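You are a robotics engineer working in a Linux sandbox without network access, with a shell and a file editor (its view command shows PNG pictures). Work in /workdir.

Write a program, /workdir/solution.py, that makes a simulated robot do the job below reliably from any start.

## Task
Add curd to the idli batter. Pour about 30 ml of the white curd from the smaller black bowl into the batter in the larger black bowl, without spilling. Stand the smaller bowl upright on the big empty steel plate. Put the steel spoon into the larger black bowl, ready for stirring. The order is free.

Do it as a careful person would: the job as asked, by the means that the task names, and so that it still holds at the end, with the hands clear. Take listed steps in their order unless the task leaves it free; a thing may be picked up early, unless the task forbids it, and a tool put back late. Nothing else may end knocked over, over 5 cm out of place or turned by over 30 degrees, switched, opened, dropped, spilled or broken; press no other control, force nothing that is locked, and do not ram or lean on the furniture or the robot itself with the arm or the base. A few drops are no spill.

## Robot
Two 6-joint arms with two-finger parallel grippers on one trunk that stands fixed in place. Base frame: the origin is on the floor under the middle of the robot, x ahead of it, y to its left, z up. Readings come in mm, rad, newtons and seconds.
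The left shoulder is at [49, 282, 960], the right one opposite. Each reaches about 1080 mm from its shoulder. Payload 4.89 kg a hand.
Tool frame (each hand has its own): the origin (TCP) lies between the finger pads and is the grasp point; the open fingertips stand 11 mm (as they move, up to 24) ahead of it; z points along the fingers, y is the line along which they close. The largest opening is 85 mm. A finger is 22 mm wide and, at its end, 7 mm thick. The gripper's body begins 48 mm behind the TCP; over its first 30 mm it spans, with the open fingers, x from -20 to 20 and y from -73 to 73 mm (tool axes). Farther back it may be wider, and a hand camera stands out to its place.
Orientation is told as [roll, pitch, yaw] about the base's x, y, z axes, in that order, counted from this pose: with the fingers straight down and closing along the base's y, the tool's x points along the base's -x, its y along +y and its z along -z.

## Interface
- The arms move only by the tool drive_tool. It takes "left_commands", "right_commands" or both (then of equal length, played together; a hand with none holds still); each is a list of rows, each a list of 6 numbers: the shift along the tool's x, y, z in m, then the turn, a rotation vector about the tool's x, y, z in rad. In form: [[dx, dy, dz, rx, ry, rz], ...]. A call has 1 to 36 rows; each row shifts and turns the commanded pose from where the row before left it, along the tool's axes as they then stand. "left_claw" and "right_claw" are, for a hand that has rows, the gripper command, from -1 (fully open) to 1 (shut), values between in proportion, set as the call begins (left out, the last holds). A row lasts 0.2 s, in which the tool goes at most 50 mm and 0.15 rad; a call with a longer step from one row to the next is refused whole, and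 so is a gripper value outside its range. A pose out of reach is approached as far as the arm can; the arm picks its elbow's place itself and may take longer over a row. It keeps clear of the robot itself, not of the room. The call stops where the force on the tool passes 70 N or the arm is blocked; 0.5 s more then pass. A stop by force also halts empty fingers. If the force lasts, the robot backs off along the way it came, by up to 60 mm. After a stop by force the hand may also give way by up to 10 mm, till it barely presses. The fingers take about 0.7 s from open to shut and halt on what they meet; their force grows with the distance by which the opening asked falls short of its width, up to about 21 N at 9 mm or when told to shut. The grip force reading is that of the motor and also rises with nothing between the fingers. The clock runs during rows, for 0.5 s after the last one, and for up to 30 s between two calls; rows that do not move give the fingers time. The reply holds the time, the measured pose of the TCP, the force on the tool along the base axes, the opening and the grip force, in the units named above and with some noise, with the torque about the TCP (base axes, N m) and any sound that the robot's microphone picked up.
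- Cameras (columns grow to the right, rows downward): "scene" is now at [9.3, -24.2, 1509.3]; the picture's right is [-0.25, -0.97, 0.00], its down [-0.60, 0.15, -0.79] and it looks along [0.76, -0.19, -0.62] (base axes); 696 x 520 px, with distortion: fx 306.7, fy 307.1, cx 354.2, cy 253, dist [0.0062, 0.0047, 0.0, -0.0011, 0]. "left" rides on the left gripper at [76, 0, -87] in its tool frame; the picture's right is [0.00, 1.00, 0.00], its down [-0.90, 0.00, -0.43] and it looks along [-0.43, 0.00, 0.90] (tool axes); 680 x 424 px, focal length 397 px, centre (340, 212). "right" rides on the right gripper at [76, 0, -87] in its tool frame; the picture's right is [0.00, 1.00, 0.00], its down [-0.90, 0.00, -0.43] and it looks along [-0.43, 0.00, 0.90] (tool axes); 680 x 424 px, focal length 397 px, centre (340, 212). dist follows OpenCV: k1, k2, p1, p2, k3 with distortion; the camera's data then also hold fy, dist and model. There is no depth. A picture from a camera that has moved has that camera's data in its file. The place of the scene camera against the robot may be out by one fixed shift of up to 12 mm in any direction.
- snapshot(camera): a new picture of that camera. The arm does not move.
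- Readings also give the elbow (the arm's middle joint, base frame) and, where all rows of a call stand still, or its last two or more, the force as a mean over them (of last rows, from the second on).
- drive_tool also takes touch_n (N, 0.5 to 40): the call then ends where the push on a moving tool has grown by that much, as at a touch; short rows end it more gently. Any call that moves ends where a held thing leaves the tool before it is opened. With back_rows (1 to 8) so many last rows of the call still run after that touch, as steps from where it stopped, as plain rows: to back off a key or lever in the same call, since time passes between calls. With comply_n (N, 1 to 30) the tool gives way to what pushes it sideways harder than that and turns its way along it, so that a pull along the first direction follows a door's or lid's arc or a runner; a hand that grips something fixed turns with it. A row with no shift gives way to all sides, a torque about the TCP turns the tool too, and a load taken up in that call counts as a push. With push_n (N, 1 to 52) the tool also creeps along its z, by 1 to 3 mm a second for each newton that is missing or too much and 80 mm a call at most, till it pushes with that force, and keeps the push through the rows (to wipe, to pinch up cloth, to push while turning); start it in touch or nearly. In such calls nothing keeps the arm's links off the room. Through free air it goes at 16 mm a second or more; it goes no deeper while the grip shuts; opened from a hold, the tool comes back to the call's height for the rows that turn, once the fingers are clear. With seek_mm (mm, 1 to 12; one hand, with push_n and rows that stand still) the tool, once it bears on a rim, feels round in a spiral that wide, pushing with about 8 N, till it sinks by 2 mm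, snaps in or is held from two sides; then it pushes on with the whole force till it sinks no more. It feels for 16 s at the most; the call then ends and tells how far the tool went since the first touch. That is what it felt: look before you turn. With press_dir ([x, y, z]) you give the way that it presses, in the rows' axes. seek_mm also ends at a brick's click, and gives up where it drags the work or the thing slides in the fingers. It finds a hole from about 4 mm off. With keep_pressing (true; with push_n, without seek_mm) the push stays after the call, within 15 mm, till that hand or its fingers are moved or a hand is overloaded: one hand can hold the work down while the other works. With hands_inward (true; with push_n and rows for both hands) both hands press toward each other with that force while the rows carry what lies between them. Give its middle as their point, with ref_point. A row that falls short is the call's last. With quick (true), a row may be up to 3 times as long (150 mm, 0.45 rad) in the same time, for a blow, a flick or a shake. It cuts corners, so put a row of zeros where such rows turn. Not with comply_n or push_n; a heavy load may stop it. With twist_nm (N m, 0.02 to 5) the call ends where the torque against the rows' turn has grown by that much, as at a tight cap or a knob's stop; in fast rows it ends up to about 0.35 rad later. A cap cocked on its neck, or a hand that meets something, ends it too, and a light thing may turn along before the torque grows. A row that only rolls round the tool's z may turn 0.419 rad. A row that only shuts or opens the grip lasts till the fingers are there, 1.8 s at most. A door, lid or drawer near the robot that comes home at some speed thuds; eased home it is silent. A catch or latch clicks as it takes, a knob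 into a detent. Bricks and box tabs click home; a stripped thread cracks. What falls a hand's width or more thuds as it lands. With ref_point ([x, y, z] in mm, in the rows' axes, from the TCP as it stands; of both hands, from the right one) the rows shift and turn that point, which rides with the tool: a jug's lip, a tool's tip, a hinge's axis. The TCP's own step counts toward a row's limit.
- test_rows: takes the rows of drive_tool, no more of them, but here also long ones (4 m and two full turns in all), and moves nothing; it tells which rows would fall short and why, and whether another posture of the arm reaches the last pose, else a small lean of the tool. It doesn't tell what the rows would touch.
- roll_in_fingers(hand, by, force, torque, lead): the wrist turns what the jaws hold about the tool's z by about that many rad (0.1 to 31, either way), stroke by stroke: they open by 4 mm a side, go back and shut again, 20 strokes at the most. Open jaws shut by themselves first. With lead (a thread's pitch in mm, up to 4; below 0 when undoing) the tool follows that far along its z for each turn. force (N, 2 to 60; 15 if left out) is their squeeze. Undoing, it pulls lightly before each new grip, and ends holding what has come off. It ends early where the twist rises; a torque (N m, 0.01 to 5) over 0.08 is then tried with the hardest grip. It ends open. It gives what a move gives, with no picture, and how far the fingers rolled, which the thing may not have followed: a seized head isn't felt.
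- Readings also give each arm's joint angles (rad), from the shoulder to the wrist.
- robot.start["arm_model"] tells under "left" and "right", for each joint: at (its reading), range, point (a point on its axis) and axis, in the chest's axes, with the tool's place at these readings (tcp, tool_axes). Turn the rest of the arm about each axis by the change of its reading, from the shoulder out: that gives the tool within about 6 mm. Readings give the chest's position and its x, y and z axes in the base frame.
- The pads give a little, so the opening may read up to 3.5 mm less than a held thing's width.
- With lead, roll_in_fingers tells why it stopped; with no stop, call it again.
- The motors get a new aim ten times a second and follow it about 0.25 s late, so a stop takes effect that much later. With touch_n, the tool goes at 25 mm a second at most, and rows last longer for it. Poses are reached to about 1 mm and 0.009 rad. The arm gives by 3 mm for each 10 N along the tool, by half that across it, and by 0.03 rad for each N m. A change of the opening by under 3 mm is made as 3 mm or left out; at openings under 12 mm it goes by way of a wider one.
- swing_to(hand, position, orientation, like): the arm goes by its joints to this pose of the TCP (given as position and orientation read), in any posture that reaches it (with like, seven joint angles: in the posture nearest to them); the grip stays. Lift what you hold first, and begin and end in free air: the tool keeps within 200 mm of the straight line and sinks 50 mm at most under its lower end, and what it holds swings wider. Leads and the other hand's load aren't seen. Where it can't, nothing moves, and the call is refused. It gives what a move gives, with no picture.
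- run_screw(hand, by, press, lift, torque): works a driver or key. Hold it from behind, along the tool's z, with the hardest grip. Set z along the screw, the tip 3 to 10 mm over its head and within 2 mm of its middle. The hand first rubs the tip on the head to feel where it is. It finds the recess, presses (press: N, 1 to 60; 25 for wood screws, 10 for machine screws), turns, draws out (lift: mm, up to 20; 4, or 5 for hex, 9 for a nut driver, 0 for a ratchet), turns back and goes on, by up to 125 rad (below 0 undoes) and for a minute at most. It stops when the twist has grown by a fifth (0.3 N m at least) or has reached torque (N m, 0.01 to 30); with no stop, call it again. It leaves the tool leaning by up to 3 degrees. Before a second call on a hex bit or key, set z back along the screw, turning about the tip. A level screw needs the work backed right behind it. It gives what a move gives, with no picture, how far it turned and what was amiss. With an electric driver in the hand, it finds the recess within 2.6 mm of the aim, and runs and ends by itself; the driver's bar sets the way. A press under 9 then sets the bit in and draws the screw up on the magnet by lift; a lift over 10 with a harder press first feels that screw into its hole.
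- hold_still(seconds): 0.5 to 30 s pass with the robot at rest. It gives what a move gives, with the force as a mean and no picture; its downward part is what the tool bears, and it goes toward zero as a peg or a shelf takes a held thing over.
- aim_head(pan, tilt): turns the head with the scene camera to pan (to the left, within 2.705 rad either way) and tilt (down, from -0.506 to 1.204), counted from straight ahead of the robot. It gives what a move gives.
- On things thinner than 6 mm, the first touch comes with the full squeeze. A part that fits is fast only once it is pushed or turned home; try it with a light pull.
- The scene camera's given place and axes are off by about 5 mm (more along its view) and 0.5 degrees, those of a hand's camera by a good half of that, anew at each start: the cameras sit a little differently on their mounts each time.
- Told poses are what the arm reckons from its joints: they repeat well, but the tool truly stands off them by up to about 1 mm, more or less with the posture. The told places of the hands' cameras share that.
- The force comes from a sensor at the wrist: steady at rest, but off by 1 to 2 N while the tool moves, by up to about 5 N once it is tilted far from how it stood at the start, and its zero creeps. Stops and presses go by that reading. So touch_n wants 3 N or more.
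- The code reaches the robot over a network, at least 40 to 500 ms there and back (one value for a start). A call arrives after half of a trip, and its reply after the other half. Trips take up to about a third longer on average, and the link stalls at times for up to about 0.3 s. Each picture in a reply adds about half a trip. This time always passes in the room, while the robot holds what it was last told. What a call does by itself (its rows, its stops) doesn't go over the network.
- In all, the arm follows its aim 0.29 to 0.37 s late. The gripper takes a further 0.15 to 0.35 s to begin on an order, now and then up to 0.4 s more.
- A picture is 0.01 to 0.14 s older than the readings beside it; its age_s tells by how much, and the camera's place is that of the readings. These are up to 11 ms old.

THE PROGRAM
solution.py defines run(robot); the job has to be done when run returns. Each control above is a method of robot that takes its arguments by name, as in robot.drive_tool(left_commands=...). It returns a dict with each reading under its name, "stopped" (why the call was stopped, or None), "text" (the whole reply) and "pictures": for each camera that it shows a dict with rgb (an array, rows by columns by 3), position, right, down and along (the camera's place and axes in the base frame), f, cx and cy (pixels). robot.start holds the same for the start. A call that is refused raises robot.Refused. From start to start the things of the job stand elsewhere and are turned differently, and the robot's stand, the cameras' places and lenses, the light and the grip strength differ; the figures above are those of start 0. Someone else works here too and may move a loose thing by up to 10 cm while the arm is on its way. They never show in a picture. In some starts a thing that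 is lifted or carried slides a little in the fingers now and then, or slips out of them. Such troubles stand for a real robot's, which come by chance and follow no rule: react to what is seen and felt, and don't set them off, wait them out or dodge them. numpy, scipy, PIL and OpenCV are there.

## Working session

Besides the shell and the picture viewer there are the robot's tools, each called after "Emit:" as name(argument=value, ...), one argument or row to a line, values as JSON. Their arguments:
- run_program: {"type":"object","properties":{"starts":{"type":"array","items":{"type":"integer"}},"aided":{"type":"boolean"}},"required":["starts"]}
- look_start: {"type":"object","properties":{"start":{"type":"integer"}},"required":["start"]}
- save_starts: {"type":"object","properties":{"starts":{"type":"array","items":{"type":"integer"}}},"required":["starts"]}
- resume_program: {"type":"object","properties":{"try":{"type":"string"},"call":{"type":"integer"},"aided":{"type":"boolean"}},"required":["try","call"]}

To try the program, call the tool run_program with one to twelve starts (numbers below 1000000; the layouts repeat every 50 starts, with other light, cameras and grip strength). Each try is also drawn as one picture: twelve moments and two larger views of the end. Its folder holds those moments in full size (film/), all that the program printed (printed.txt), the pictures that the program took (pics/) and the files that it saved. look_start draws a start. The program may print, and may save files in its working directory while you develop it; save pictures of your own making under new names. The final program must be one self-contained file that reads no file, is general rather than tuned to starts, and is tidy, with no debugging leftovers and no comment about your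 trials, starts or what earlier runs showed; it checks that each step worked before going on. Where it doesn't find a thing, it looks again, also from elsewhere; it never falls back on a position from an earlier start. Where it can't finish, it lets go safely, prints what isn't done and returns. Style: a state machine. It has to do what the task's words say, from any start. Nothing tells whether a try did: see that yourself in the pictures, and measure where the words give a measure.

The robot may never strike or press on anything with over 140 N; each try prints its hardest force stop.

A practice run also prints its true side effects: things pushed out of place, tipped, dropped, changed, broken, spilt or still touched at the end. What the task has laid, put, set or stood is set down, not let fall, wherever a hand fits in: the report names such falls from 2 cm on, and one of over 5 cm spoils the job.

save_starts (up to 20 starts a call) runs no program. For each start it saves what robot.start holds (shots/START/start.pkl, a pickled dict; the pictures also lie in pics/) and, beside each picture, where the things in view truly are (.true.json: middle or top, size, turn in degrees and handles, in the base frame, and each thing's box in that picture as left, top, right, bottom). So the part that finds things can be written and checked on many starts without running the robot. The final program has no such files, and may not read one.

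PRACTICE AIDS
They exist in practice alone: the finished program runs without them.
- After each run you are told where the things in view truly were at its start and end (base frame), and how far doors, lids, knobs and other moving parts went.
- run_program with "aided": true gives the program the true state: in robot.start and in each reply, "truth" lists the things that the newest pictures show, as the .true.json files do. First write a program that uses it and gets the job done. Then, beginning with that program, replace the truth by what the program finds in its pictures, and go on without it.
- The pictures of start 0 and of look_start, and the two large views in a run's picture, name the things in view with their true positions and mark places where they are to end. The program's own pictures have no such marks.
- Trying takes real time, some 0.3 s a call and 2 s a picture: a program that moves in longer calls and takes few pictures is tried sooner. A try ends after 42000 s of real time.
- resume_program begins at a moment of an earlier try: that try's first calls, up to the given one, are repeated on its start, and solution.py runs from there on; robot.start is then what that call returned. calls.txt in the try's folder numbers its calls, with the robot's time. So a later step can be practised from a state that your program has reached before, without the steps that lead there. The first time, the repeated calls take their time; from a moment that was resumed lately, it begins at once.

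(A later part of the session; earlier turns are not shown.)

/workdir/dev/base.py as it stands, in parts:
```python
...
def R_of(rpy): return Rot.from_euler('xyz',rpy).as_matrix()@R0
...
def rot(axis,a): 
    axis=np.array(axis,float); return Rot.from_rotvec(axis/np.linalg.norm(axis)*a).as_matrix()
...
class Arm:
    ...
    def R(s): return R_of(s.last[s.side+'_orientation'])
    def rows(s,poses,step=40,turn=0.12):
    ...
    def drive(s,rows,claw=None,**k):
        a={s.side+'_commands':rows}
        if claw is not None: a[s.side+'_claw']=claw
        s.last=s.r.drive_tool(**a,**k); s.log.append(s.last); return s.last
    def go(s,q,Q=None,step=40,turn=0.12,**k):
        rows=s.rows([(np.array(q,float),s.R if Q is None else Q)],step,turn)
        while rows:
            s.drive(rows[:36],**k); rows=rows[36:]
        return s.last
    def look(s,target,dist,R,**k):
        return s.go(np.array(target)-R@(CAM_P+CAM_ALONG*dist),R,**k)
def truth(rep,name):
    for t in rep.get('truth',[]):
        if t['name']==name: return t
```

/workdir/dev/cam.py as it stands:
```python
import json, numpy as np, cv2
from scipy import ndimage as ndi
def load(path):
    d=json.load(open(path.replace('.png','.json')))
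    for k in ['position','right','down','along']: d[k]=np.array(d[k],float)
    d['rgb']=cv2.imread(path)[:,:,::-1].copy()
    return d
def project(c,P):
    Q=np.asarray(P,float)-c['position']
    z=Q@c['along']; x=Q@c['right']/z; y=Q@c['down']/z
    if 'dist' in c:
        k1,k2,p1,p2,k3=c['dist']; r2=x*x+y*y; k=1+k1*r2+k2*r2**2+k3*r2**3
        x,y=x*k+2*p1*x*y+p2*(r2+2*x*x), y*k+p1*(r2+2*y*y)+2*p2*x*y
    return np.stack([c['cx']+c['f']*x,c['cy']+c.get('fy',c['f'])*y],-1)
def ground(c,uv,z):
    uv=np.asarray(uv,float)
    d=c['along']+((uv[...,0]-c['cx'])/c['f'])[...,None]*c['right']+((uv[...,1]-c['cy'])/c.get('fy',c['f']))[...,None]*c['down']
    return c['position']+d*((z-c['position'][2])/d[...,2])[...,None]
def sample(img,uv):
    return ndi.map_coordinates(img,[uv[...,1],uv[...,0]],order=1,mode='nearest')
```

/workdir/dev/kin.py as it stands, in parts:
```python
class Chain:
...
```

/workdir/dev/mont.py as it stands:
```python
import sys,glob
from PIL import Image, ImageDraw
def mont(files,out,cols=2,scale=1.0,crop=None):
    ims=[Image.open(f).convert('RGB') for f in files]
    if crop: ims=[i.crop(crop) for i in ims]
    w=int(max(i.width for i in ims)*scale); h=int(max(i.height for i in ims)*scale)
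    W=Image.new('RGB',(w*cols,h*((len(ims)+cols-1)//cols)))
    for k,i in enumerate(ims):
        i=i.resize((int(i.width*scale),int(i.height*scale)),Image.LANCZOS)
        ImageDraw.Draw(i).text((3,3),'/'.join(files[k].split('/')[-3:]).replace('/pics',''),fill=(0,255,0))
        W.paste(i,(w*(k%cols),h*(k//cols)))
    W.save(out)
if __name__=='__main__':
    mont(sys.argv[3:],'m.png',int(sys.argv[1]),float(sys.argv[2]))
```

```bash
cd /workdir; cat > dev/bundle.py <<'E'
import sys,glob; sys.path.insert(0,'dev')
from cam import *
from scipy.optimize import least_squares
from scipy.spatial.transform import Rotation as Rot
np.set_printoptions(precision=3,suppress=True,linewidth=200)
PH=np.radians(np.arange(0,360,3.))
def ring(cx,cy,yaw,a,z,n=2.8,ph=PH):
    r=a*(abs(np.cos(ph))**n+abs(np.sin(ph))**n)**(-1/n)
    return np.stack([cx+r*np.cos(ph+yaw),cy+r*np.sin(ph+yaw),np.full(len(ph),z)],-1)
def corr(c,k):
    A=np.stack([c['right'],c['down'],c['along']],1); B=A@Rot.from_rotvec(k[3:6]/1000).as_matrix()
    return dict(c,position=c['position']+A@k[:3],right=B[:,0],down=B[:,1],along=B[:,2],f=c['f']*(1+k[6]/1000))
def edges(c,P,sign,w,vis):
    uv=project(c,P); t=np.roll(uv,-1,0)-np.roll(uv,1,0); nrm=np.stack([t[:,1],-t[:,0]],1); nrm/=np.linalg.norm(nrm,axis=1)[:,None]
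    if ((uv-uv.mean(0))*nrm).sum()<0: nrm=-nrm
    s=np.arange(-w-2,w+2.01,0.25); S=sample(c['g'],uv[:,None]+nrm[:,None]*s[:,None])
    D=sign*ndi.gaussian_filter1d(S,3,axis=1,order=1)*4; D[:,:8]=0; D[:,-8:]=0
    i=D.argmax(1).clip(1,len(s)-2); k=np.arange(len(i)); a,b,d=D[k,i-1],D[k,i],D[k,i+1]
    off=s[i]+0.25*0.5*(a-d)/np.minimum(a-2*b+d,-1e-6)
    ok=vis&(b>15)&(a>0)&(d>0)&(uv[:,0]>3)&(uv[:,0]<676)&(uv[:,1]>3)&(uv[:,1]<420)
    ok&=~((uv[:,1]>280)&((uv[:,0]<215)|(uv[:,0]>465)))
    return ok,uv+nrm*off[:,None],nrm
def inside(Q,cx,cy,yaw,a,n=2.8):
    x=(Q[:,0]-cx)*np.cos(yaw)+(Q[:,1]-cy)*np.sin(yaw); y=-(Q[:,0]-cx)*np.sin(yaw)+(Q[:,1]-cy)*np.cos(yaw)
    return (abs(x)**n+abs(y)**n)**(1/n)<a
def toplane(c,P,z):
    return c['position']+(P-c['position'])*((z-c['position'][2])/(P[:,2]-c['position'][2]))[:,None]
def bundle(sets,x,show=False,fixf=False):
    for w in (12,8,5,3,2,2):
        obs=[]
        for j,cams in enumerate(sets):
            b=x[8+7*j:15+7*j]
            for c in cams:
                cc=corr(c,x)
                P=ring(*b[:3],b[3],b[4],x[7]); P2=ring(*b[:3],b[3]-5.5,b[4]-10,x[7])
                vis=inside(toplane(cc,P2,b[4]),*b[:3],b[3]-0.5)
                obs.append((j,c,0,*edges(cc,P,1,w,vis)))
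                P=ring(*b[:3],b[5],b[6],x[7]); vis=inside(toplane(cc,P,b[4]),*b[:3],b[3]-4.5)
                obs.append((j,c,1,*edges(cc,P,-1,w,vis)))
        def res(x,split=False):
            out=[]
            for j,c,k,ok,uv,nrm in obs:
                b=x[8+7*j:15+7*j]
                out.append(((project(corr(c,x),ring(*b[:3],b[3+2*k],b[4+2*k],x[7]))-uv)*nrm).sum(1)[ok])
            return out if split else np.r_[np.concatenate(out),x[:6]*0.03,x[6]*(10 if fixf else 0.01)]
        s=least_squares(res,x,loss='cauchy',f_scale=0.15*w,x_scale='jac'); x=s.x
    if show: print([(round(float(np.median(r)),2),round(float(np.median(abs(r))),2)) for r in res(x,True)])
    return x,np.median(abs(s.fun))
def L(f):
    c=load(f); c['g']=c['rgb'].astype(float).mean(2); return c
if __name__=='__main__':
    fs=sorted(f for f in glob.glob('runs/004_start10/pics/*_left.png') if '000_' not in f); cams=[L(f) for f in fs]
    for ff in (False,True):
        x=np.r_[np.zeros(7),2.8, 835,233,np.radians(4),44,911,35,895, 696,160,0,55,918,45,900]
        x,e=bundle([cams[:11],cams[11:]],x,not ff,ff); print(x[:8],x[8:15],x[15:],e,sep='\n')
E
python3 dev/bundle.py
```

```text
[(-0.15, 0.17), (-0.04, 0.17), (0.03, 0.11), (0.01, 0.1), (0.14, 0.16), (-0.06, 0.13), (-0.17, 0.18), (-0.05, 0.09), (0.11, 0.26), (0.05, 0.16), (0.05, 0.12), (0.08, 0.09), (-0.12, 0.2), (0.02, 0.09), (0.42, 0.46), (-0.47, 0.52), (0.01, 0.14), (-0.01, 0.09), (0.06, 0.18), (0.03, 0.23), (0.14, 0.19), (-0.13, 0.19), (0.12, 0.15), (0.18, 0.18), (-0.17, 0.23), (-0.01, 0.15), (0.14, 0.16), (-0.08, 0.09), (-0.1, 0.14), (-0.03, 0.1), (-0.02, 0.21), (-0.04, 0.13), (-0.09, 0.12), (-0.01, 0.08), (-0.09, 0.22), (0.04, 0.23), (0.39, 0.45), (0.07, 0.24), (0.1, 0.15), (0.09, 0.16), (-0.03, 0.13), (-0.11, 0.12), (0.13, 0.21), (-0.17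, 0.17)]
[ -3.442  -2.5    -0.195  -0.194  -0.394   0.978 -32.368   2.778]
[835.011 233.092   0.071  46.276 911.629  38.312 897.228]
[696.047 159.942   0.005  57.457 919.159  47.807 902.077]
0.15233589568792455
[-3.345 -2.383  0.642 -0.125 -0.378  2.134 -0.002  2.778]
[835.003 233.109   0.07   44.809 910.63   36.997 896.781]
[696.038 159.954   0.004  55.716 917.908  46.196 901.501]
0.153477658146379/workdir/dev/bundle.py:8: RuntimeWarning: divide by zero encountered in power
  r=a*(abs(np.cos(ph))**n+abs(np.sin(ph))**n)**(-1/n)
/workdir/dev/cam.py:10: RuntimeWarning: invalid value encountered in matmul
  z=Q@c['along']; x=Q@c['right']/z; y=Q@c['down']/z
/workdir/dev/cam.py:10: RuntimeWarning: invalid value encountered in divide
  z=Q@c['along']; x=Q@c['right']/z; y=Q@c['down']/z
```

```bash
cd /workdir; cat > dev/prof.py <<'E'
import sys,glob; sys.path.insert(0,'dev')
from bundle import *
from PIL import Image
fs=sorted(f for f in glob.glob('runs/004_start10/pics/*_left.png') if '000_' not in f); cams=[L(f) for f in fs]
k=np.array([-3.345,-2.383,0.642,-0.125,-0.378,2.134,0])
# unwrap the silhouette: for each (a,z) the brightest point on the ring's camera-side half
tiles=[]
for idx,b in (((2,4,7),(835.0,233.1,0.07)),((13,15,18),(696.04,159.95,0.004))):
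    row=[]
    for i in idx:
        c=corr(cams[i],k); M=np.zeros((110,130))
        d=c['position'][:2]-b[:2]; a0=np.arctan2(d[1],d[0])-b[2]
        for zi in range(110):
            for ai in range(130):
                P=ring(*b,ai/2,868+zi/2,2.78,a0+np.radians(np.arange(-75,76,3.)))
                M[109-zi,ai]=np.sort(sample(c['g'],project(c,P)))[-2]
        row.append(cv2.resize(M.clip(0,160)*255/160,None,fx=3.5,fy=3.5,interpolation=cv2.INTER_CUBIC))
        if i in(2,7,13,18):
            D=ndi.gaussian_filter1d(M,1,axis=1,order=1); print(i,[(z,D[109-2*z].argmax()/2) for z in range(0,50,3)])
    tiles.append(np.hstack(row))
cv2.imwrite('m.png',np.vstack(tiles))
E
python3 dev/prof.py | sed 's/np.float64//g'
```

```text
2 [(0, (21.5)), (3, (24.5)), (6, (27.5)), (9, (31.0)), (12, (33.0)), (15, (34.0)), (18, (35.0)), (21, (36.5)), (24, (38.5)), (27, (39.0)), (30, (39.5)), (33, (41.0)), (36, (42.0)), (39, (43.0)), (42, (44.5)), (45, (45.5)), (48, (1.0))]
7 [(0, (20.5)), (3, (24.0)), (6, (27.0)), (9, (30.0)), (12, (32.5)), (15, (33.5)), (18, (35.0)), (21, (36.5)), (24, (37.5)), (27, (38.5)), (30, (39.5)), (33, (40.5)), (36, (41.5)), (39, (43.0)), (42, (44.5)), (45, (45.0)), (48, (1.0))]
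13 [(0, (27.0)), (3, (30.0)), (6, (33.0)), (9, (36.0)), (12, (39.0)), (15, (41.0)), (18, (42.0)), (21, (48.5)), (24, (49.0)), (27, (49.5)), (30, (48.5)), (33, (48.0)), (36, (49.5)), (39, (51.0)), (42, (52.0)), (45, (53.5)), (48, (54.0))]
18 [(0, (27.5)), (3, (30.5)), (6, (33.0)), (9, (36.0)), (12, (39.5)), (15, (41.0)), (18, (49.0)), (21, (48.0)), (24, (48.0)), (27, (48.0)), (30, (53.0)), (33, (53.0)), (36, (53.0)), (39, (53.0)), (42, (52.5)), (45, (53.0)), (48, (54.0))][ WARN:0@3.705] global loadsave.cpp:1063 imwrite_ Unsupported depth image for selected encoder is fallbacked to CV_8U.
```

View /workdir/m.png

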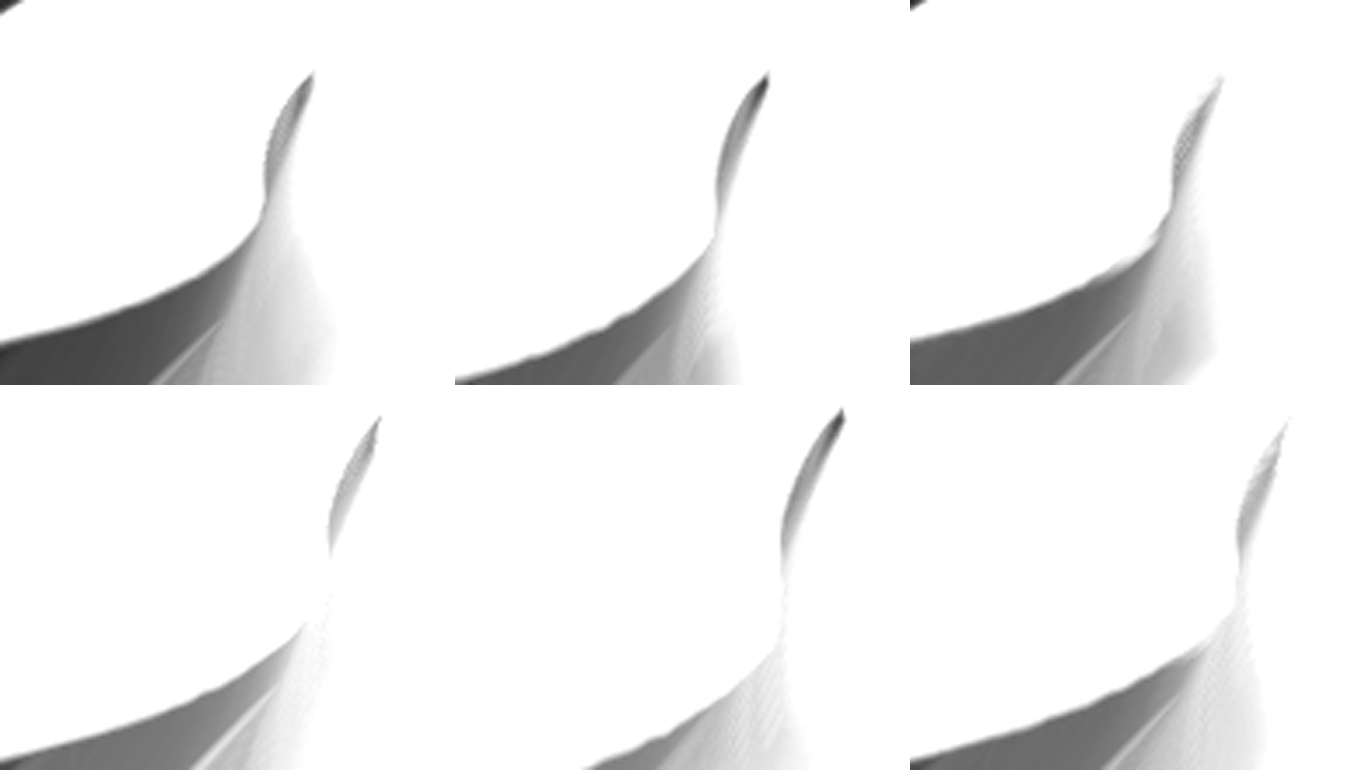

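```bash
cd /workdir; cat dev/base.py dev/kin.py > solution.py; cat >> solution.py <<'E'
EZ=np.array([0,0,1.])
def claw(w): return 1-2*w/85
def run(robot):
    L=Arm(robot,'left'); Rr=Arm(robot,'right'); C=Chain(robot.start,'left')
    ts=truth(robot.start,'small black bowl'); tb=truth(robot.start,'large black bowl')
    s=np.array([*ts['centre'][:2],868]); b=np.array([*tb['centre'][:2],868])
    def snap(tag,both=True):
        r=robot.snapshot(camera='left')
        if both: r=robot.snapshot(camera='right')
        t=truth(r,'small black bowl'); l=L.last
        print(tag,l['t'],L.p,l['left_gripper_width'],l['left_grasp_force'],l['left_contact_force'],l['left_wrist_torque'],l['stopped'],t and (t['centre'],t['yaw'],t['tilt']))
    Rr.look(b+[0,0,60],260,R_of([0,-0.35,1.45]))
    yaw=np.radians(ts['yaw']); want=np.arctan2(420-s[1],60-s[0])
    yaw+=np.round((want-yaw)/(np.pi/2))*np.pi/2
    n=np.array([np.cos(yaw),np.sin(yaw),0]); al=np.radians(21)
    z=-np.sin(al)*n-np.cos(al)*EZ; y=np.cos(al)*n-np.sin(al)*EZ; R=np.stack([np.cross(y,z),y,z],1)
    rim=s+43.6*n+44*EZ; g=rim+z*(12-24)
    L.go(g-z*40+[0,0,100],R,claw=claw(26)); L.go(g-z*40); snap('pre')
    L.go(g,step=10,touch_n=5); snap('at')
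    L.drive([[0]*6],claw=1); L.drive([[0]*6]*3); snap('shut')
    L.go(g+[0,0,15],R,step=5); snap('lift')
    L.go(g+[0,0,70],R,step=10)
    d=rot(EZ,-np.pi/4)@(-n); lip=s+d*48.5+44*EZ
    lip_t=R.T@(lip-g); ax=np.cross(EZ,d)
    def pose(th):
        t=np.radians(th); h=max(44*np.cos(t)-26*np.sin(t),32*np.cos(t)-13*np.sin(t))
        Q=rot(ax,t)@R; return b+EZ*(51+8+h)+d*5-Q@lip_t,Q
    p,Q=pose(0); L.go([*p[:2],L.p[2]],R,step=10); L.go(p,Q); snap('over')
    th0=0
    for th in (15,20,24,28,32,36):
        L.drive(L.rows([pose(t) for t in np.arange(th0+1,th+.1,1)])); th0=th
        snap(f'tilt {th}')
        if th>=28: L.last=robot.hold_still(seconds=4); snap(f'tilt {th} later')
    L.drive(L.rows([pose(t) for t in np.arange(th0-2,-.1,-2)])); snap('back')
    L.go(L.p+[0,0,15]); L.go(g+[0,0,70],R,step=10); L.go(g+[0,0,5],R,step=10); L.go(g-[0,0,3],R,step=2,touch_n=3); snap('down')
    L.drive([[0]*6],claw=claw(26)); L.go(g-z*40); L.go(g-z*40+[0,0,60],claw=-1)
    for t in (s,b):
        for yaw,pitch,dd in [(-1.5,0.44,190),(-1.5,0,200),(0,0.2,200),(-1.0,0.3,300)]:
            L.look(t+[0,0,24],dd,R_of([0,pitch,yaw])); robot.snapshot(camera='left')
E
```

```text
(no output)
```

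Emit:
run_program(
  starts=[10],
  aided=true,
)

```text
start 10: the program ran to its end; ended at 106 s after 75 calls; force stops 0; side effects: none; picture: runs/005_start10/film.png
truly, at the start (base frame, mm): small black bowl middle [835.0, 233.0, 890.0], turned -86.0 degrees; large black bowl middle [696.0, 160.0, 894.0], turned 0.0 degrees; large steel plate middle [575.0, -190.0, 880.0], turned -90.0 degrees; steel spoon middle [565.0, 263.0, 872.0], turned 7.0 degrees; long spoon middle [593.0, 364.0, 880.0], turned -142.0 degrees; drink stirrer middle [598.0, 369.0, 884.0], turned 179.0 degrees; long spoon middle [593.0, 418.0, 880.0], turned 152.0 degrees; long spoon middle [598.0, 394.0, 870.0], turned -163.0 degrees; long spoon middle [592.0, 448.0, 880.0], turned 164.0 degrees; drink stirrer middle [652.0, 418.0, 898.0], turned 11.0 degrees; long spoon middle [641.0, 369.0, 875.0], turned -21.0 degrees; long spoon middle [642.0, 398.0, 874.0], turned -29.0 degrees; long spoon middle [602.0, 433.0, 861.0], turned -161.0 degrees; long spoon middle [647.0, 457.0, 880.0], turned 28.0 degrees; green chilli middle [705.0, -86.0, 891.0], turned 83.0 degrees; green chilli middle [712.0, -98.0, 884.0], turned 176.0 degrees
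truly, at the end (base frame, mm): small black bowl middle [835.0, 233.0, 890.0], turned -87.0 degrees; large black bowl middle [696.0, 160.0, 894.0], turned 0.0 degrees; large steel plate middle [575.0, -190.0, 880.0], turned -90.0 degrees; steel spoon middle [565.0, 263.0, 872.0], turned 7.0 degrees; red bowl middle [675.0, 17.0, 888.0], turned -90.0 degrees; green chilli middle [705.0, -86.0, 891.0], turned 83.0 degrees; green chilli middle [726.0, -85.0, 890.0], turned -85.0 degrees; yellow dish middle [712.0, -88.0, 881.0], turned -90.0 degrees; clay bowl middle [862.0, 29.0, 897.0], turned -90.0 degrees; long spoon middle [641.0, 369.0, 875.0], turned -21.0 degrees; long spoon middle [593.0, 364.0, 880.0], turned -142.0 degrees; drink stirrer middle [598.0, 369.0, 884.0], turned 179.0 degrees; long spoon middle [642.0, 398.0, 874.0], turned -29.0 degrees; drink stirrer middle [652.0, 418.0, 898.0], turned 11.0 degrees; long spoon middle [598.0, 394.0, 870.0], turned -163.0 degrees; oil bowl middle [867.0, -130.0, 900.0], turned 82.0 degrees
pre 9.0 [772.  228.9 960.5] 26.0 0.0 [0.8, 0.8, 1.6] [-0.13, 0.18, -0.06] None ([835.0, 233.0, 890.0], -86.0, 0)
at 12.4 [787.4 229.2 922.8] 26.0 0.0 [-0.1, 0.9, 0.2] [-0.15, 0.0, -0.06] None ([835.0, 233.0, 890.0], -86.0, 0)
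shut 16.4 [787.3 229.3 922.8] 3.6 24.2 [0.0, 1.2, 0.2] [-0.18, 0.05, -0.07] None ([835.0, 233.0, 890.0], -86.0, 0)
lift 19.0 [787.4 230.4 938.9] 3.6 24.5 [0.6, 0.5, -1.1] [-0.08, 0.17, -0.05] None ([835.0, 234.0, 906.0], -87.0, 0)
over 27.6 [614.9 185.  982.5] 3.6 24.3 [0.4, 0.4, -0.6] [-0.07, 0.17, -0.05] None ([663.0, 189.0, 950.0], -86.0, 0)
tilt 15 32.3 [619.5 181.5 994.6] 3.6 24.0 [-0.6, 1.4, -0.8] [-0.14, 0.03, -0.11] None ([660.0, 191.0, 954.0], -87.0, 14)
tilt 20 35.1 [621.9 180.2 996.6] 3.6 24.3 [-4.5, 5.3, -2.8] [-0.39, -0.37, -0.5] None ([660.0, 192.0, 954.0], -89.0, 20)
tilt 24 37.6 [622.5 178.7 999.8] 3.6 24.3 [-8.4, 9.9, -3.6] [-0.62, -0.66, -0.85] None ([659.0, 193.0, 956.0], -89.0, 23)
tilt 28 40.3 [ 625.6  176.7 1001.9] 3.6 24.3 [-15.7, 15.1, -4.6] [-0.88, -1.22, -1.62] None ([660.0, 192.0, 957.0], -91.0, 28)
tilt 28 later 46.0 [ 625.6  176.2 1001.5] 3.6 24.8 [-15.2, 14.9, -4.7] [-0.85, -1.15, -1.59] None ([660.0, 192.0, 957.0], -91.0, 28)
tilt 32 48.6 [ 625.9  176.  1001.9] 3.6 24.7 [-15.3, 16.2, -4.1] [-1.04, -1.12, -1.65] None ([659.0, 192.0, 957.0], -91.0, 28)
tilt 32 later 54.2 [ 625.9  176.  1001.9] 3.6 24.0 [-15.4, 16.0, -4.1] [-1.03, -1.11, -1.65] None ([659.0, 192.0, 957.0], -91.0, 28)
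tilt 36 56.2 [ 625.9  176.  1001.9] 3.6 24.2 [-15.3, 15.7, -4.0] [-1.0, -1.1, -1.65] None ([659.0, 192.0, 957.0], -91.0, 28)
tilt 36 later 62.0 [ 625.9  175.9 1001.9] 3.6 24.6 [-15.1, 15.6, -4.3] [-0.98, -1.07, -1.65] None ([659.0, 192.0, 957.0], -91.0, 28)
back 63.9 [ 625.8  175.9 1001.9] 3.6 24.6 [-15.2, 15.6, -4.2] [-0.97, -1.08, -1.65] None ([659.0, 192.0, 957.0], -91.0, 28)
down 74.5 [787.1 229.4 922.7] 3.6 24.2 [0.6, 0.6, 1.2] [-0.12, 0.14, -0.06] stopped in row 5 (left hand): the force on the tool changed by as much as was asked; the commanded pose now lies on the row's line, as far along as the tool got ([835.0, 233.0, 890.0], -87.0, 0)
```

```bash
cd /workdir; ls runs/005_start10/film runs/005_start10/pics/*.png | xargs -n30 | sed 's#runs/005_start10/pics/##g'; python3 dev/mont.py 2 1 runs/005_start10/film/0[46]*.png $(ls runs/005_start10/pics/*_left.png | sed -n '4p;10p') $(ls runs/005_start10/pics/*_right.png | sed -n '6p;10p')
```

```text
000_left.png 000_right.png 000_scene.png 005_left.png 006_right.png 008_left.png 010_right.png 013_left.png 014_right.png 017_left.png 018_right.png 023_left.png 024_right.png 027_left.png 028_right.png 030_left.png 031_right.png 034_left.png 035_right.png 037_left.png 038_right.png 041_left.png 042_right.png 044_left.png 045_right.png 048_left.png 049_right.png 051_left.png 052_right.png 055_left.png
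056_right.png 058_left.png 059_right.png 065_left.png 066_right.png 073_left.png 075_left.png 078_left.png 080_left.png 083_left.png 085_left.png 088_left.png 090_left.png runs/005_start10/film: 00_0s.png 01_8s.png 02_19s.png 03_26s.png 04_38s.png 05_46s.png 06_62s.png 07_70s.png 08_83s.png 09_91s.png 10_103s.png 11_106s.png
```

View /workdir/m.png

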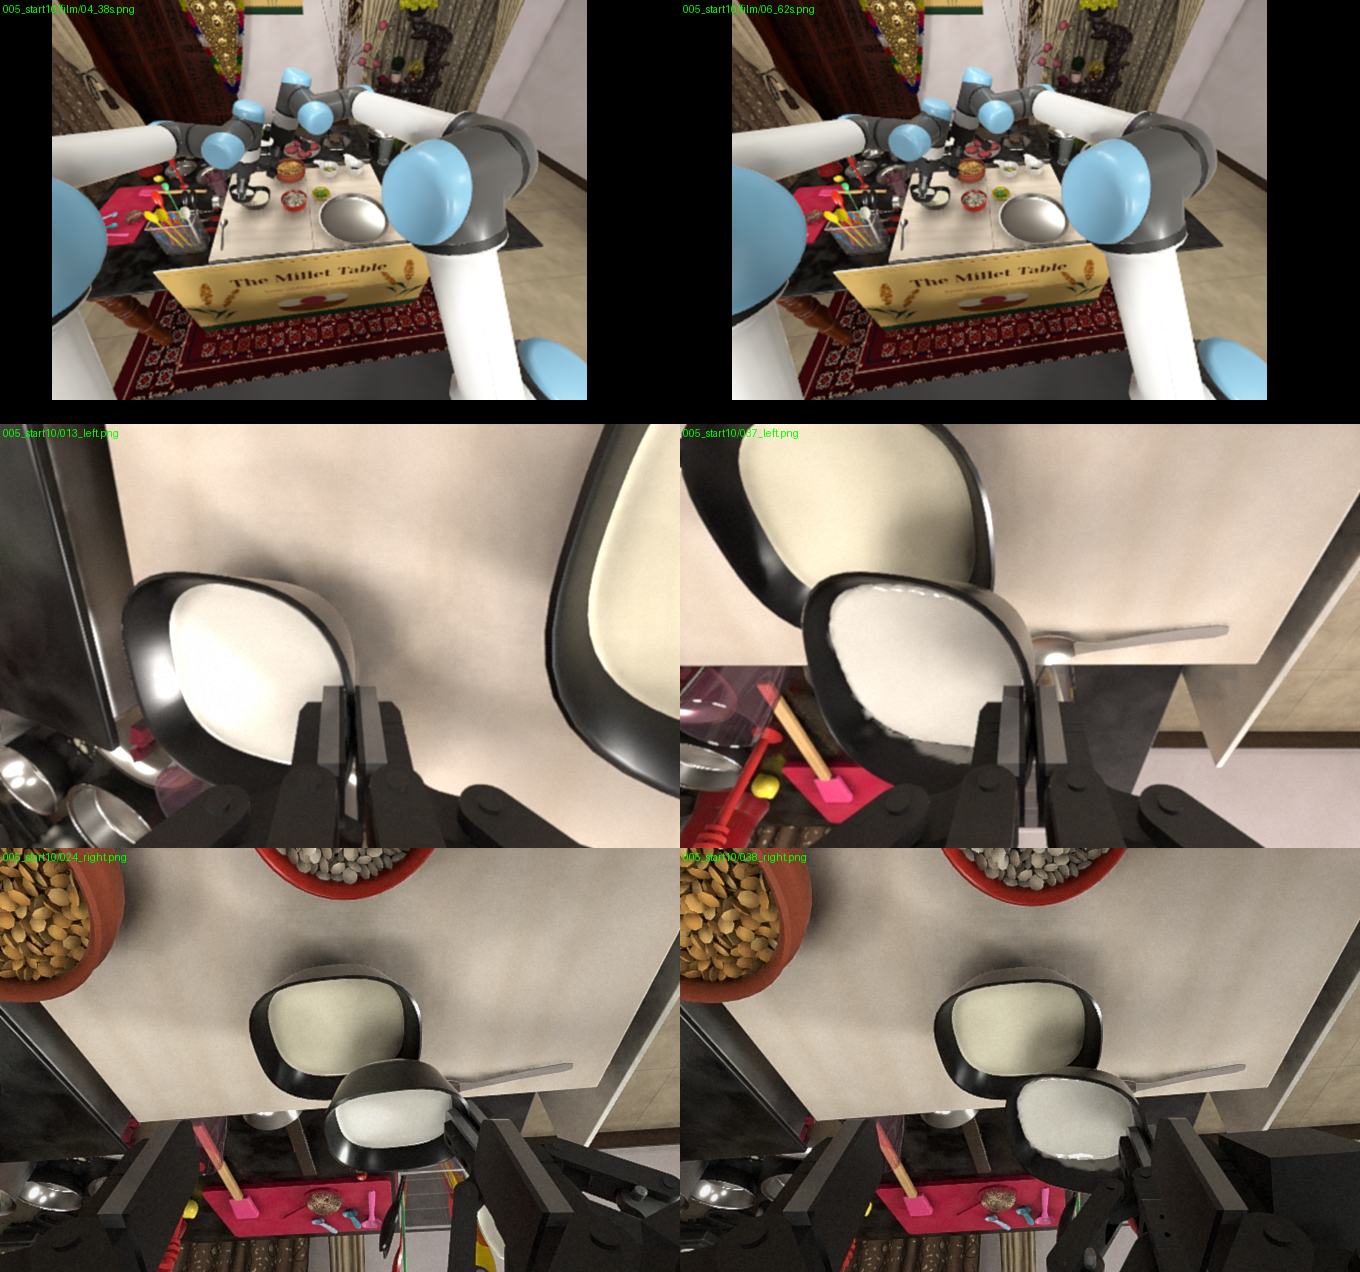

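```bash
cd /workdir; python3 - <<'E'
s=open('solution.py').read()
s=s.replace("Rr.look(b+[0,0,60],260,R_of([0,-0.35,1.45]))","Rr.look(b+[0,0,60],400,R_of([0,-0.6,1.0]))")
s=s.replace("(15,20,24,28,32,36)","(24,30,34,38,42)").replace("if th>=28","if th>=30")
open('solution.py','w').write(s)
E
```

```text
(no output)
```

Emit:
run_program(
  starts=[10],
  aided=true,
)

```text
start 10: the program ran to its end; ended at 115 s after 75 calls; force stops 0; side effects: none; picture: runs/006_start10/film.png
truly, at the start (base frame, mm): small black bowl middle [835.0, 233.0, 890.0], turned -86.0 degrees; large black bowl middle [696.0, 160.0, 894.0], turned 0.0 degrees; large steel plate middle [575.0, -190.0, 880.0], turned -90.0 degrees; steel spoon middle [565.0, 263.0, 872.0], turned 7.0 degrees; long spoon middle [593.0, 364.0, 880.0], turned -142.0 degrees; drink stirrer middle [598.0, 369.0, 884.0], turned 179.0 degrees; long spoon middle [593.0, 418.0, 880.0], turned 152.0 degrees; long spoon middle [598.0, 394.0, 870.0], turned -163.0 degrees; long spoon middle [592.0, 448.0, 880.0], turned 164.0 degrees; drink stirrer middle [652.0, 418.0, 898.0], turned 11.0 degrees; long spoon middle [641.0, 369.0, 875.0], turned -21.0 degrees; long spoon middle [642.0, 398.0, 874.0], turned -29.0 degrees; long spoon middle [602.0, 433.0, 861.0], turned -161.0 degrees; long spoon middle [647.0, 457.0, 880.0], turned 28.0 degrees; green chilli middle [705.0, -86.0, 891.0], turned 83.0 degrees; green chilli middle [712.0, -98.0, 884.0], turned 176.0 degrees
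truly, at the end (base frame, mm): small black bowl middle [837.0, 231.0, 890.0], turned -88.0 degrees; large black bowl middle [696.0, 160.0, 894.0], turned 0.0 degrees; large steel plate middle [575.0, -190.0, 880.0], turned -90.0 degrees; steel spoon middle [565.0, 263.0, 872.0], turned 7.0 degrees; red bowl middle [675.0, 17.0, 888.0], turned -90.0 degrees; green chilli middle [705.0, -86.0, 891.0], turned 83.0 degrees; green chilli middle [713.0, -76.0, 882.0], turned -5.0 degrees; green chilli middle [726.0, -85.0, 890.0], turned -85.0 degrees; yellow dish middle [712.0, -88.0, 881.0], turned -90.0 degrees; long spoon middle [641.0, 369.0, 875.0], turned -21.0 degrees; clay bowl middle [862.0, 29.0, 897.0], turned -90.0 degrees; long spoon middle [593.0, 364.0, 880.0], turned -142.0 degrees; drink stirrer middle [598.0, 369.0, 884.0], turned 179.0 degrees; long spoon middle [642.0, 398.0, 874.0], turned -29.0 degrees; drink stirrer middle [652.0, 418.0, 898.0], turned 11.0 degrees; long spoon middle [598.0, 394.0, 870.0], turned -163.0 degrees
pre 8.1 [772.  229.2 960.3] 26.0 0.0 [0.6, 0.1, 1.3] [-0.03, 0.13, -0.01] None ([835.0, 233.0, 890.0], -86.0, 0)
at 11.4 [787.5 229.4 923.6] 26.0 0.1 [0.4, 0.3, 0.3] [-0.06, 0.05, -0.03] None ([835.0, 233.0, 890.0], -86.0, 0)
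shut 15.5 [787.5 229.4 923.3] 3.6 24.2 [0.2, 0.1, 0.3] [-0.05, 0.11, -0.03] None ([835.0, 233.0, 890.0], -86.0, 0)
lift 17.9 [787.2 229.6 938.5] 3.6 24.3 [1.3, 0.1, -2.0] [-0.03, 0.22, -0.03] None ([835.0, 233.0, 905.0], -86.0, 0)
over 26.6 [615.1 184.8 981.9] 3.6 24.5 [0.4, 0.0, -0.9] [-0.01, 0.16, 0.0] None ([663.0, 189.0, 949.0], -86.0, 0)
tilt 24 33.1 [ 624.6  177.6 1000.6] 3.6 24.2 [-0.8, 0.2, -0.9] [-0.08, -0.07, -0.06] None ([660.0, 192.0, 950.0], -89.0, 23)
tilt 30 36.1 [ 628.2  173.8 1002.4] 3.6 24.3 [-1.5, 0.6, -0.7] [-0.16, -0.16, -0.12] None ([659.0, 192.0, 950.0], -90.0, 30)
tilt 30 later 41.9 [ 628.3  174.  1002.8] 3.6 24.0 [-1.2, 1.1, -0.7] [-0.22, -0.12, -0.1] None ([659.0, 192.0, 951.0], -90.0, 30)
tilt 34 44.5 [ 630.6  172.5 1003.9] 3.6 24.0 [-2.6, 2.0, -0.5] [-0.33, -0.3, -0.16] None ([659.0, 193.0, 951.0], -91.0, 33)
tilt 34 later 50.3 [ 630.7  172.4 1003.8] 3.6 24.3 [-2.2, 2.1, -0.6] [-0.34, -0.26, -0.14] None ([659.0, 193.0, 951.0], -91.0, 33)
tilt 38 52.8 [ 632.9  169.3 1004.9] 3.6 23.9 [-1.1, 0.8, 0.1] [-0.23, -0.14, -0.09] None ([659.0, 192.0, 952.0], -93.0, 37)
tilt 38 later 58.5 [ 633.   169.3 1005. ] 3.6 24.4 [-1.1, 0.9, 0.3] [-0.26, -0.14, -0.09] None ([659.0, 192.0, 952.0], -93.0, 37)
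tilt 42 61.1 [ 637.5  165.9 1005.9] 3.6 24.5 [-2.4, 1.2, -0.3] [-0.26, -0.29, -0.18] None ([660.0, 192.0, 953.0], -94.0, 41)
tilt 42 later 66.8 [ 637.3  166.  1006.2] 3.6 24.1 [-2.4, 1.3, -0.3] [-0.28, -0.3, -0.18] None ([660.0, 192.0, 953.0], -94.0, 41)
back 72.8 [615.5 185.9 982.7] 3.6 24.0 [0.2, 0.8, -1.1] [-0.11, 0.11, -0.06] None ([665.0, 188.0, 942.0], -87.0, 3)
down 82.9 [787.  229.1 928.2] 3.6 24.0 [-0.2, 0.5, 1.2] [-0.11, 0.14, -0.06] stopped in row 3 (left hand): the force on the tool changed by as much as was asked; the commanded pose now lies on the row's line, as far along as the tool got ([837.0, 232.0, 891.0], -87.0, 3)
```

```bash
cd /workdir; python3 dev/mont.py 3 0.72 $(ls runs/006_start10/pics/*_left.png | sed -n '6,7p;9,16p') $(ls runs/006_start10/pics/*_right.png | sed -n '12p;14p')
```

```text
(no output)
```

View /workdir/m.png

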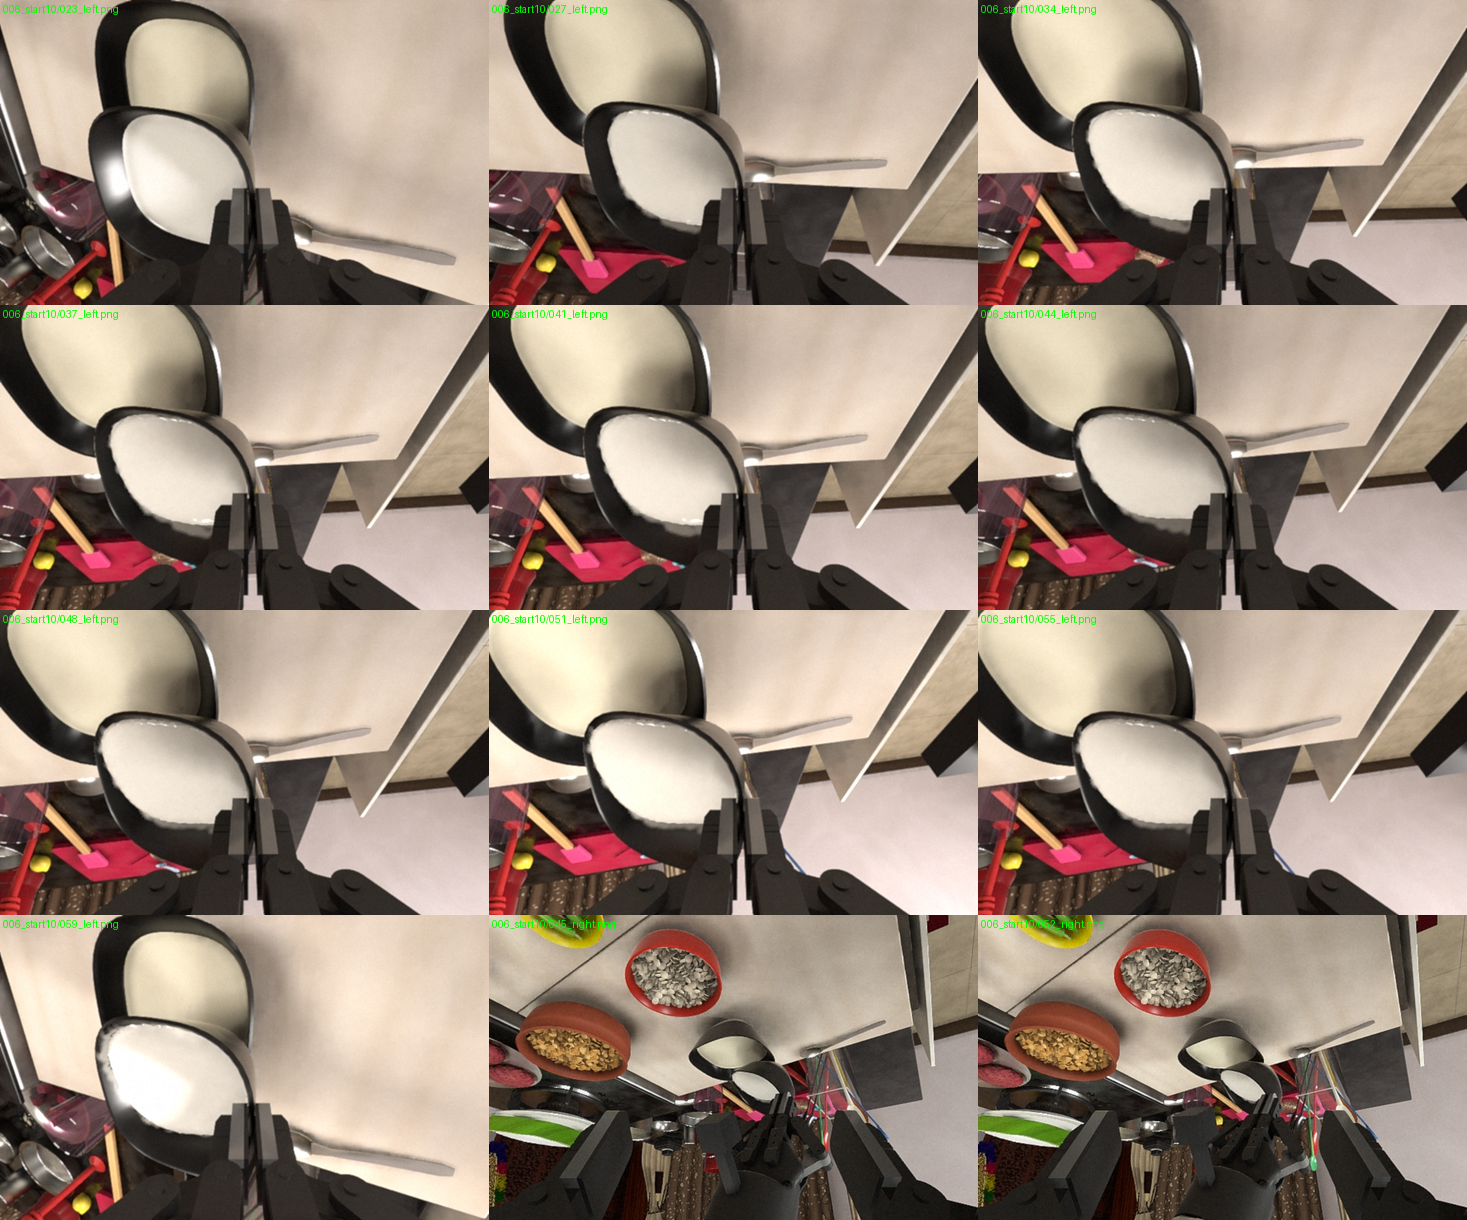

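```bash
cd /workdir; python3 - <<'E'
import sys,glob; sys.path.insert(0,'dev')
from mont import mont
f=sorted(glob.glob('runs/006_start10/pics/*_left.png'))
print([x[-12:-9] for x in f])
from PIL import Image
ims=[Image.open(f[i]).crop((100,110,380,360)) for i in (12,14,15)]+[Image.open(f[i]).crop((200,90,480,340)) for i in (17,18,21)]
W=Image.new('RGB',(1470,876))
for k,i in enumerate(ims): W.paste(i.resize((490,438),Image.BICUBIC),(490*(k%3),438*(k//3)))
W.save('m.png')
E
```

```text
['000', '005', '008', '013', '017', '023', '027', '030', '034', '037', '041', '044', '048', '051', '055', '059', '066', '074', '076', '079', '081', '084', '086', '089', '091']
```

View /workdir/m.png

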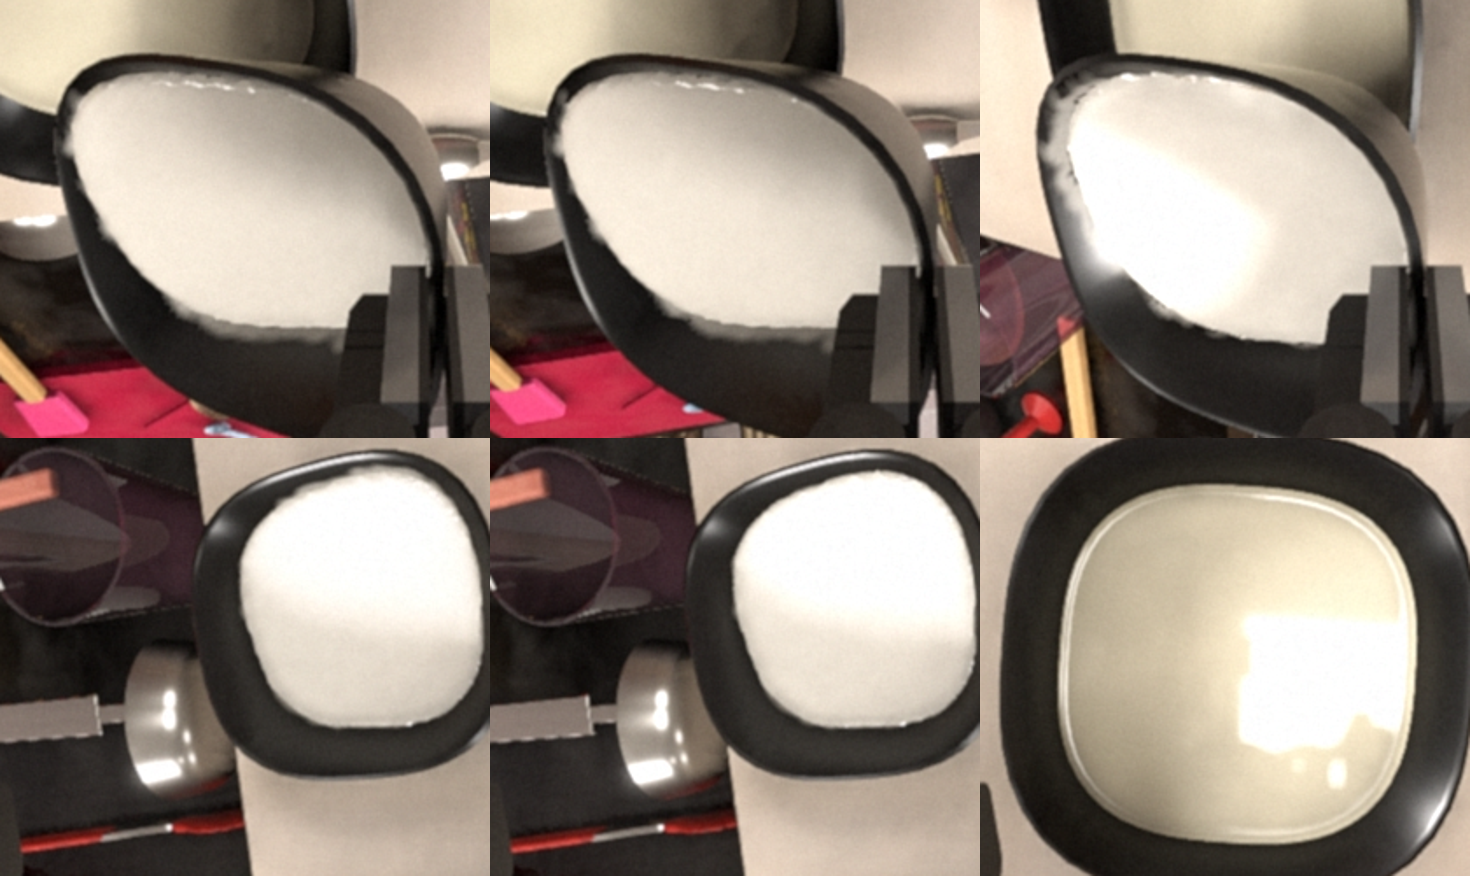

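```bash
cd /workdir; python3 - <<'E'
s=open('solution.py').read()
s=s.replace("(24,30,34,38,42)","(40,46,52,58)")
s=s.replace("snap(f'tilt {th} later')","snap(f'tilt {th} later',False)")
s=s.replace("Rr.look(b+[0,0,60],400,R_of([0,-0.6,1.0]))","Rr.look(b+[0,0,60],330,R_of([0,-0.85,0.5]))")
s=s.replace("L.go(g-z*40); snap('pre')","L.go(g-z*40)").replace("; snap('at')","").replace("; snap('lift')","").replace("snap('shut')","snap('shut',False)").replace("snap('down')","snap('down',False)")
open('solution.py','w').write(s)
E
```

```text
(no output)
```

Emit:
run_program(
  starts=[10],
  aided=true,
)

```text
start 10: the program crashed; ended at 25 s after 14 calls; force stops 0; side effects: curd bowl is still touched; picture: runs/007_start10/film.png
truly, at the start (base frame, mm): small black bowl middle [835.0, 233.0, 890.0], turned -86.0 degrees; large black bowl middle [696.0, 160.0, 894.0], turned 0.0 degrees; large steel plate middle [575.0, -190.0, 880.0], turned -90.0 degrees; steel spoon middle [565.0, 263.0, 872.0], turned 7.0 degrees; long spoon middle [593.0, 364.0, 880.0], turned -142.0 degrees; drink stirrer middle [598.0, 369.0, 884.0], turned 179.0 degrees; long spoon middle [593.0, 418.0, 880.0], turned 152.0 degrees; long spoon middle [598.0, 394.0, 870.0], turned -163.0 degrees; long spoon middle [592.0, 448.0, 880.0], turned 164.0 degrees; drink stirrer middle [652.0, 418.0, 898.0], turned 11.0 degrees; long spoon middle [641.0, 369.0, 875.0], turned -21.0 degrees; long spoon middle [642.0, 398.0, 874.0], turned -29.0 degrees; long spoon middle [602.0, 433.0, 861.0], turned -161.0 degrees; long spoon middle [647.0, 457.0, 880.0], turned 28.0 degrees; green chilli middle [705.0, -86.0, 891.0], turned 83.0 degrees; green chilli middle [712.0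, -98.0, 884.0], turned 176.0 degrees
truly, at the end (base frame, mm): small black bowl middle [663.0, 188.0, 948.0], turned -86.0 degrees; large black bowl middle [696.0, 160.0, 894.0], turned 0.0 degrees; large steel plate middle [575.0, -190.0, 880.0], turned -90.0 degrees; steel spoon middle [565.0, 263.0, 872.0], turned 7.0 degrees; long spoon middle [593.0, 364.0, 880.0], turned -142.0 degrees; long spoon middle [641.0, 369.0, 875.0], turned -21.0 degrees; drink stirrer middle [598.0, 369.0, 884.0], turned 179.0 degrees; red bowl middle [675.0, 17.0, 888.0], turned -90.0 degrees; long spoon middle [598.0, 394.0, 870.0], turned -163.0 degrees; long spoon middle [642.0, 398.0, 874.0], turned -29.0 degrees; drink stirrer middle [652.0, 418.0, 898.0], turned 11.0 degrees; long spoon middle [593.0, 418.0, 880.0], turned 152.0 degrees; long spoon middle [602.0, 433.0, 861.0], turned -161.0 degrees; green chilli middle [705.0, -86.0, 891.0], turned 83.0 degrees; long spoon middle [592.0, 448.0, 880.0], turned 164.0 degrees; yellow dish middle [712.0, -88.0, 881.0], turned -90.0 degrees
shut 13.8 [787.2 230.1 923.8] 3.6 24.4 [0.7, 0.1, 1.0] [-0.08, 0.17, -0.05] None ([835.0, 233.0, 890.0], -86.0, 0)
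over 23.5 [615.1 184.7 981.9] 3.6 24.4 [0.7, 0.2, -0.7] [-0.04, 0.19, -0.03] None ([663.0, 188.0, 948.0], -86.0, 0)
Traceback (most recent call last):
  File "solution.py", line 95, in run
    L.drive(L.rows([pose(t) for t in np.arange(th0+1,th+.1,1)])); th0=th
    ~~~~~~~^^^^^^^^^^^^^^^^^^^^^^^^^^^^^^^^^^^^^^^^^^^^^^^^^^^^^
  File "solution.py", line 29, in drive
    s.last=s.r.drive_tool(**a,**k); s.log.append(s.last); return s.last
           ~~~~~~~~~~~~~~^^^^^^^^^
Refused: the rows must be a list of 1 to 36 entries
```

```bash
cd /workdir; sed -i 's/np.arange(th0+1,th+.1,1)/np.arange(th0+2,th+.1,2)/' solution.py
```

```text
(no output)
```

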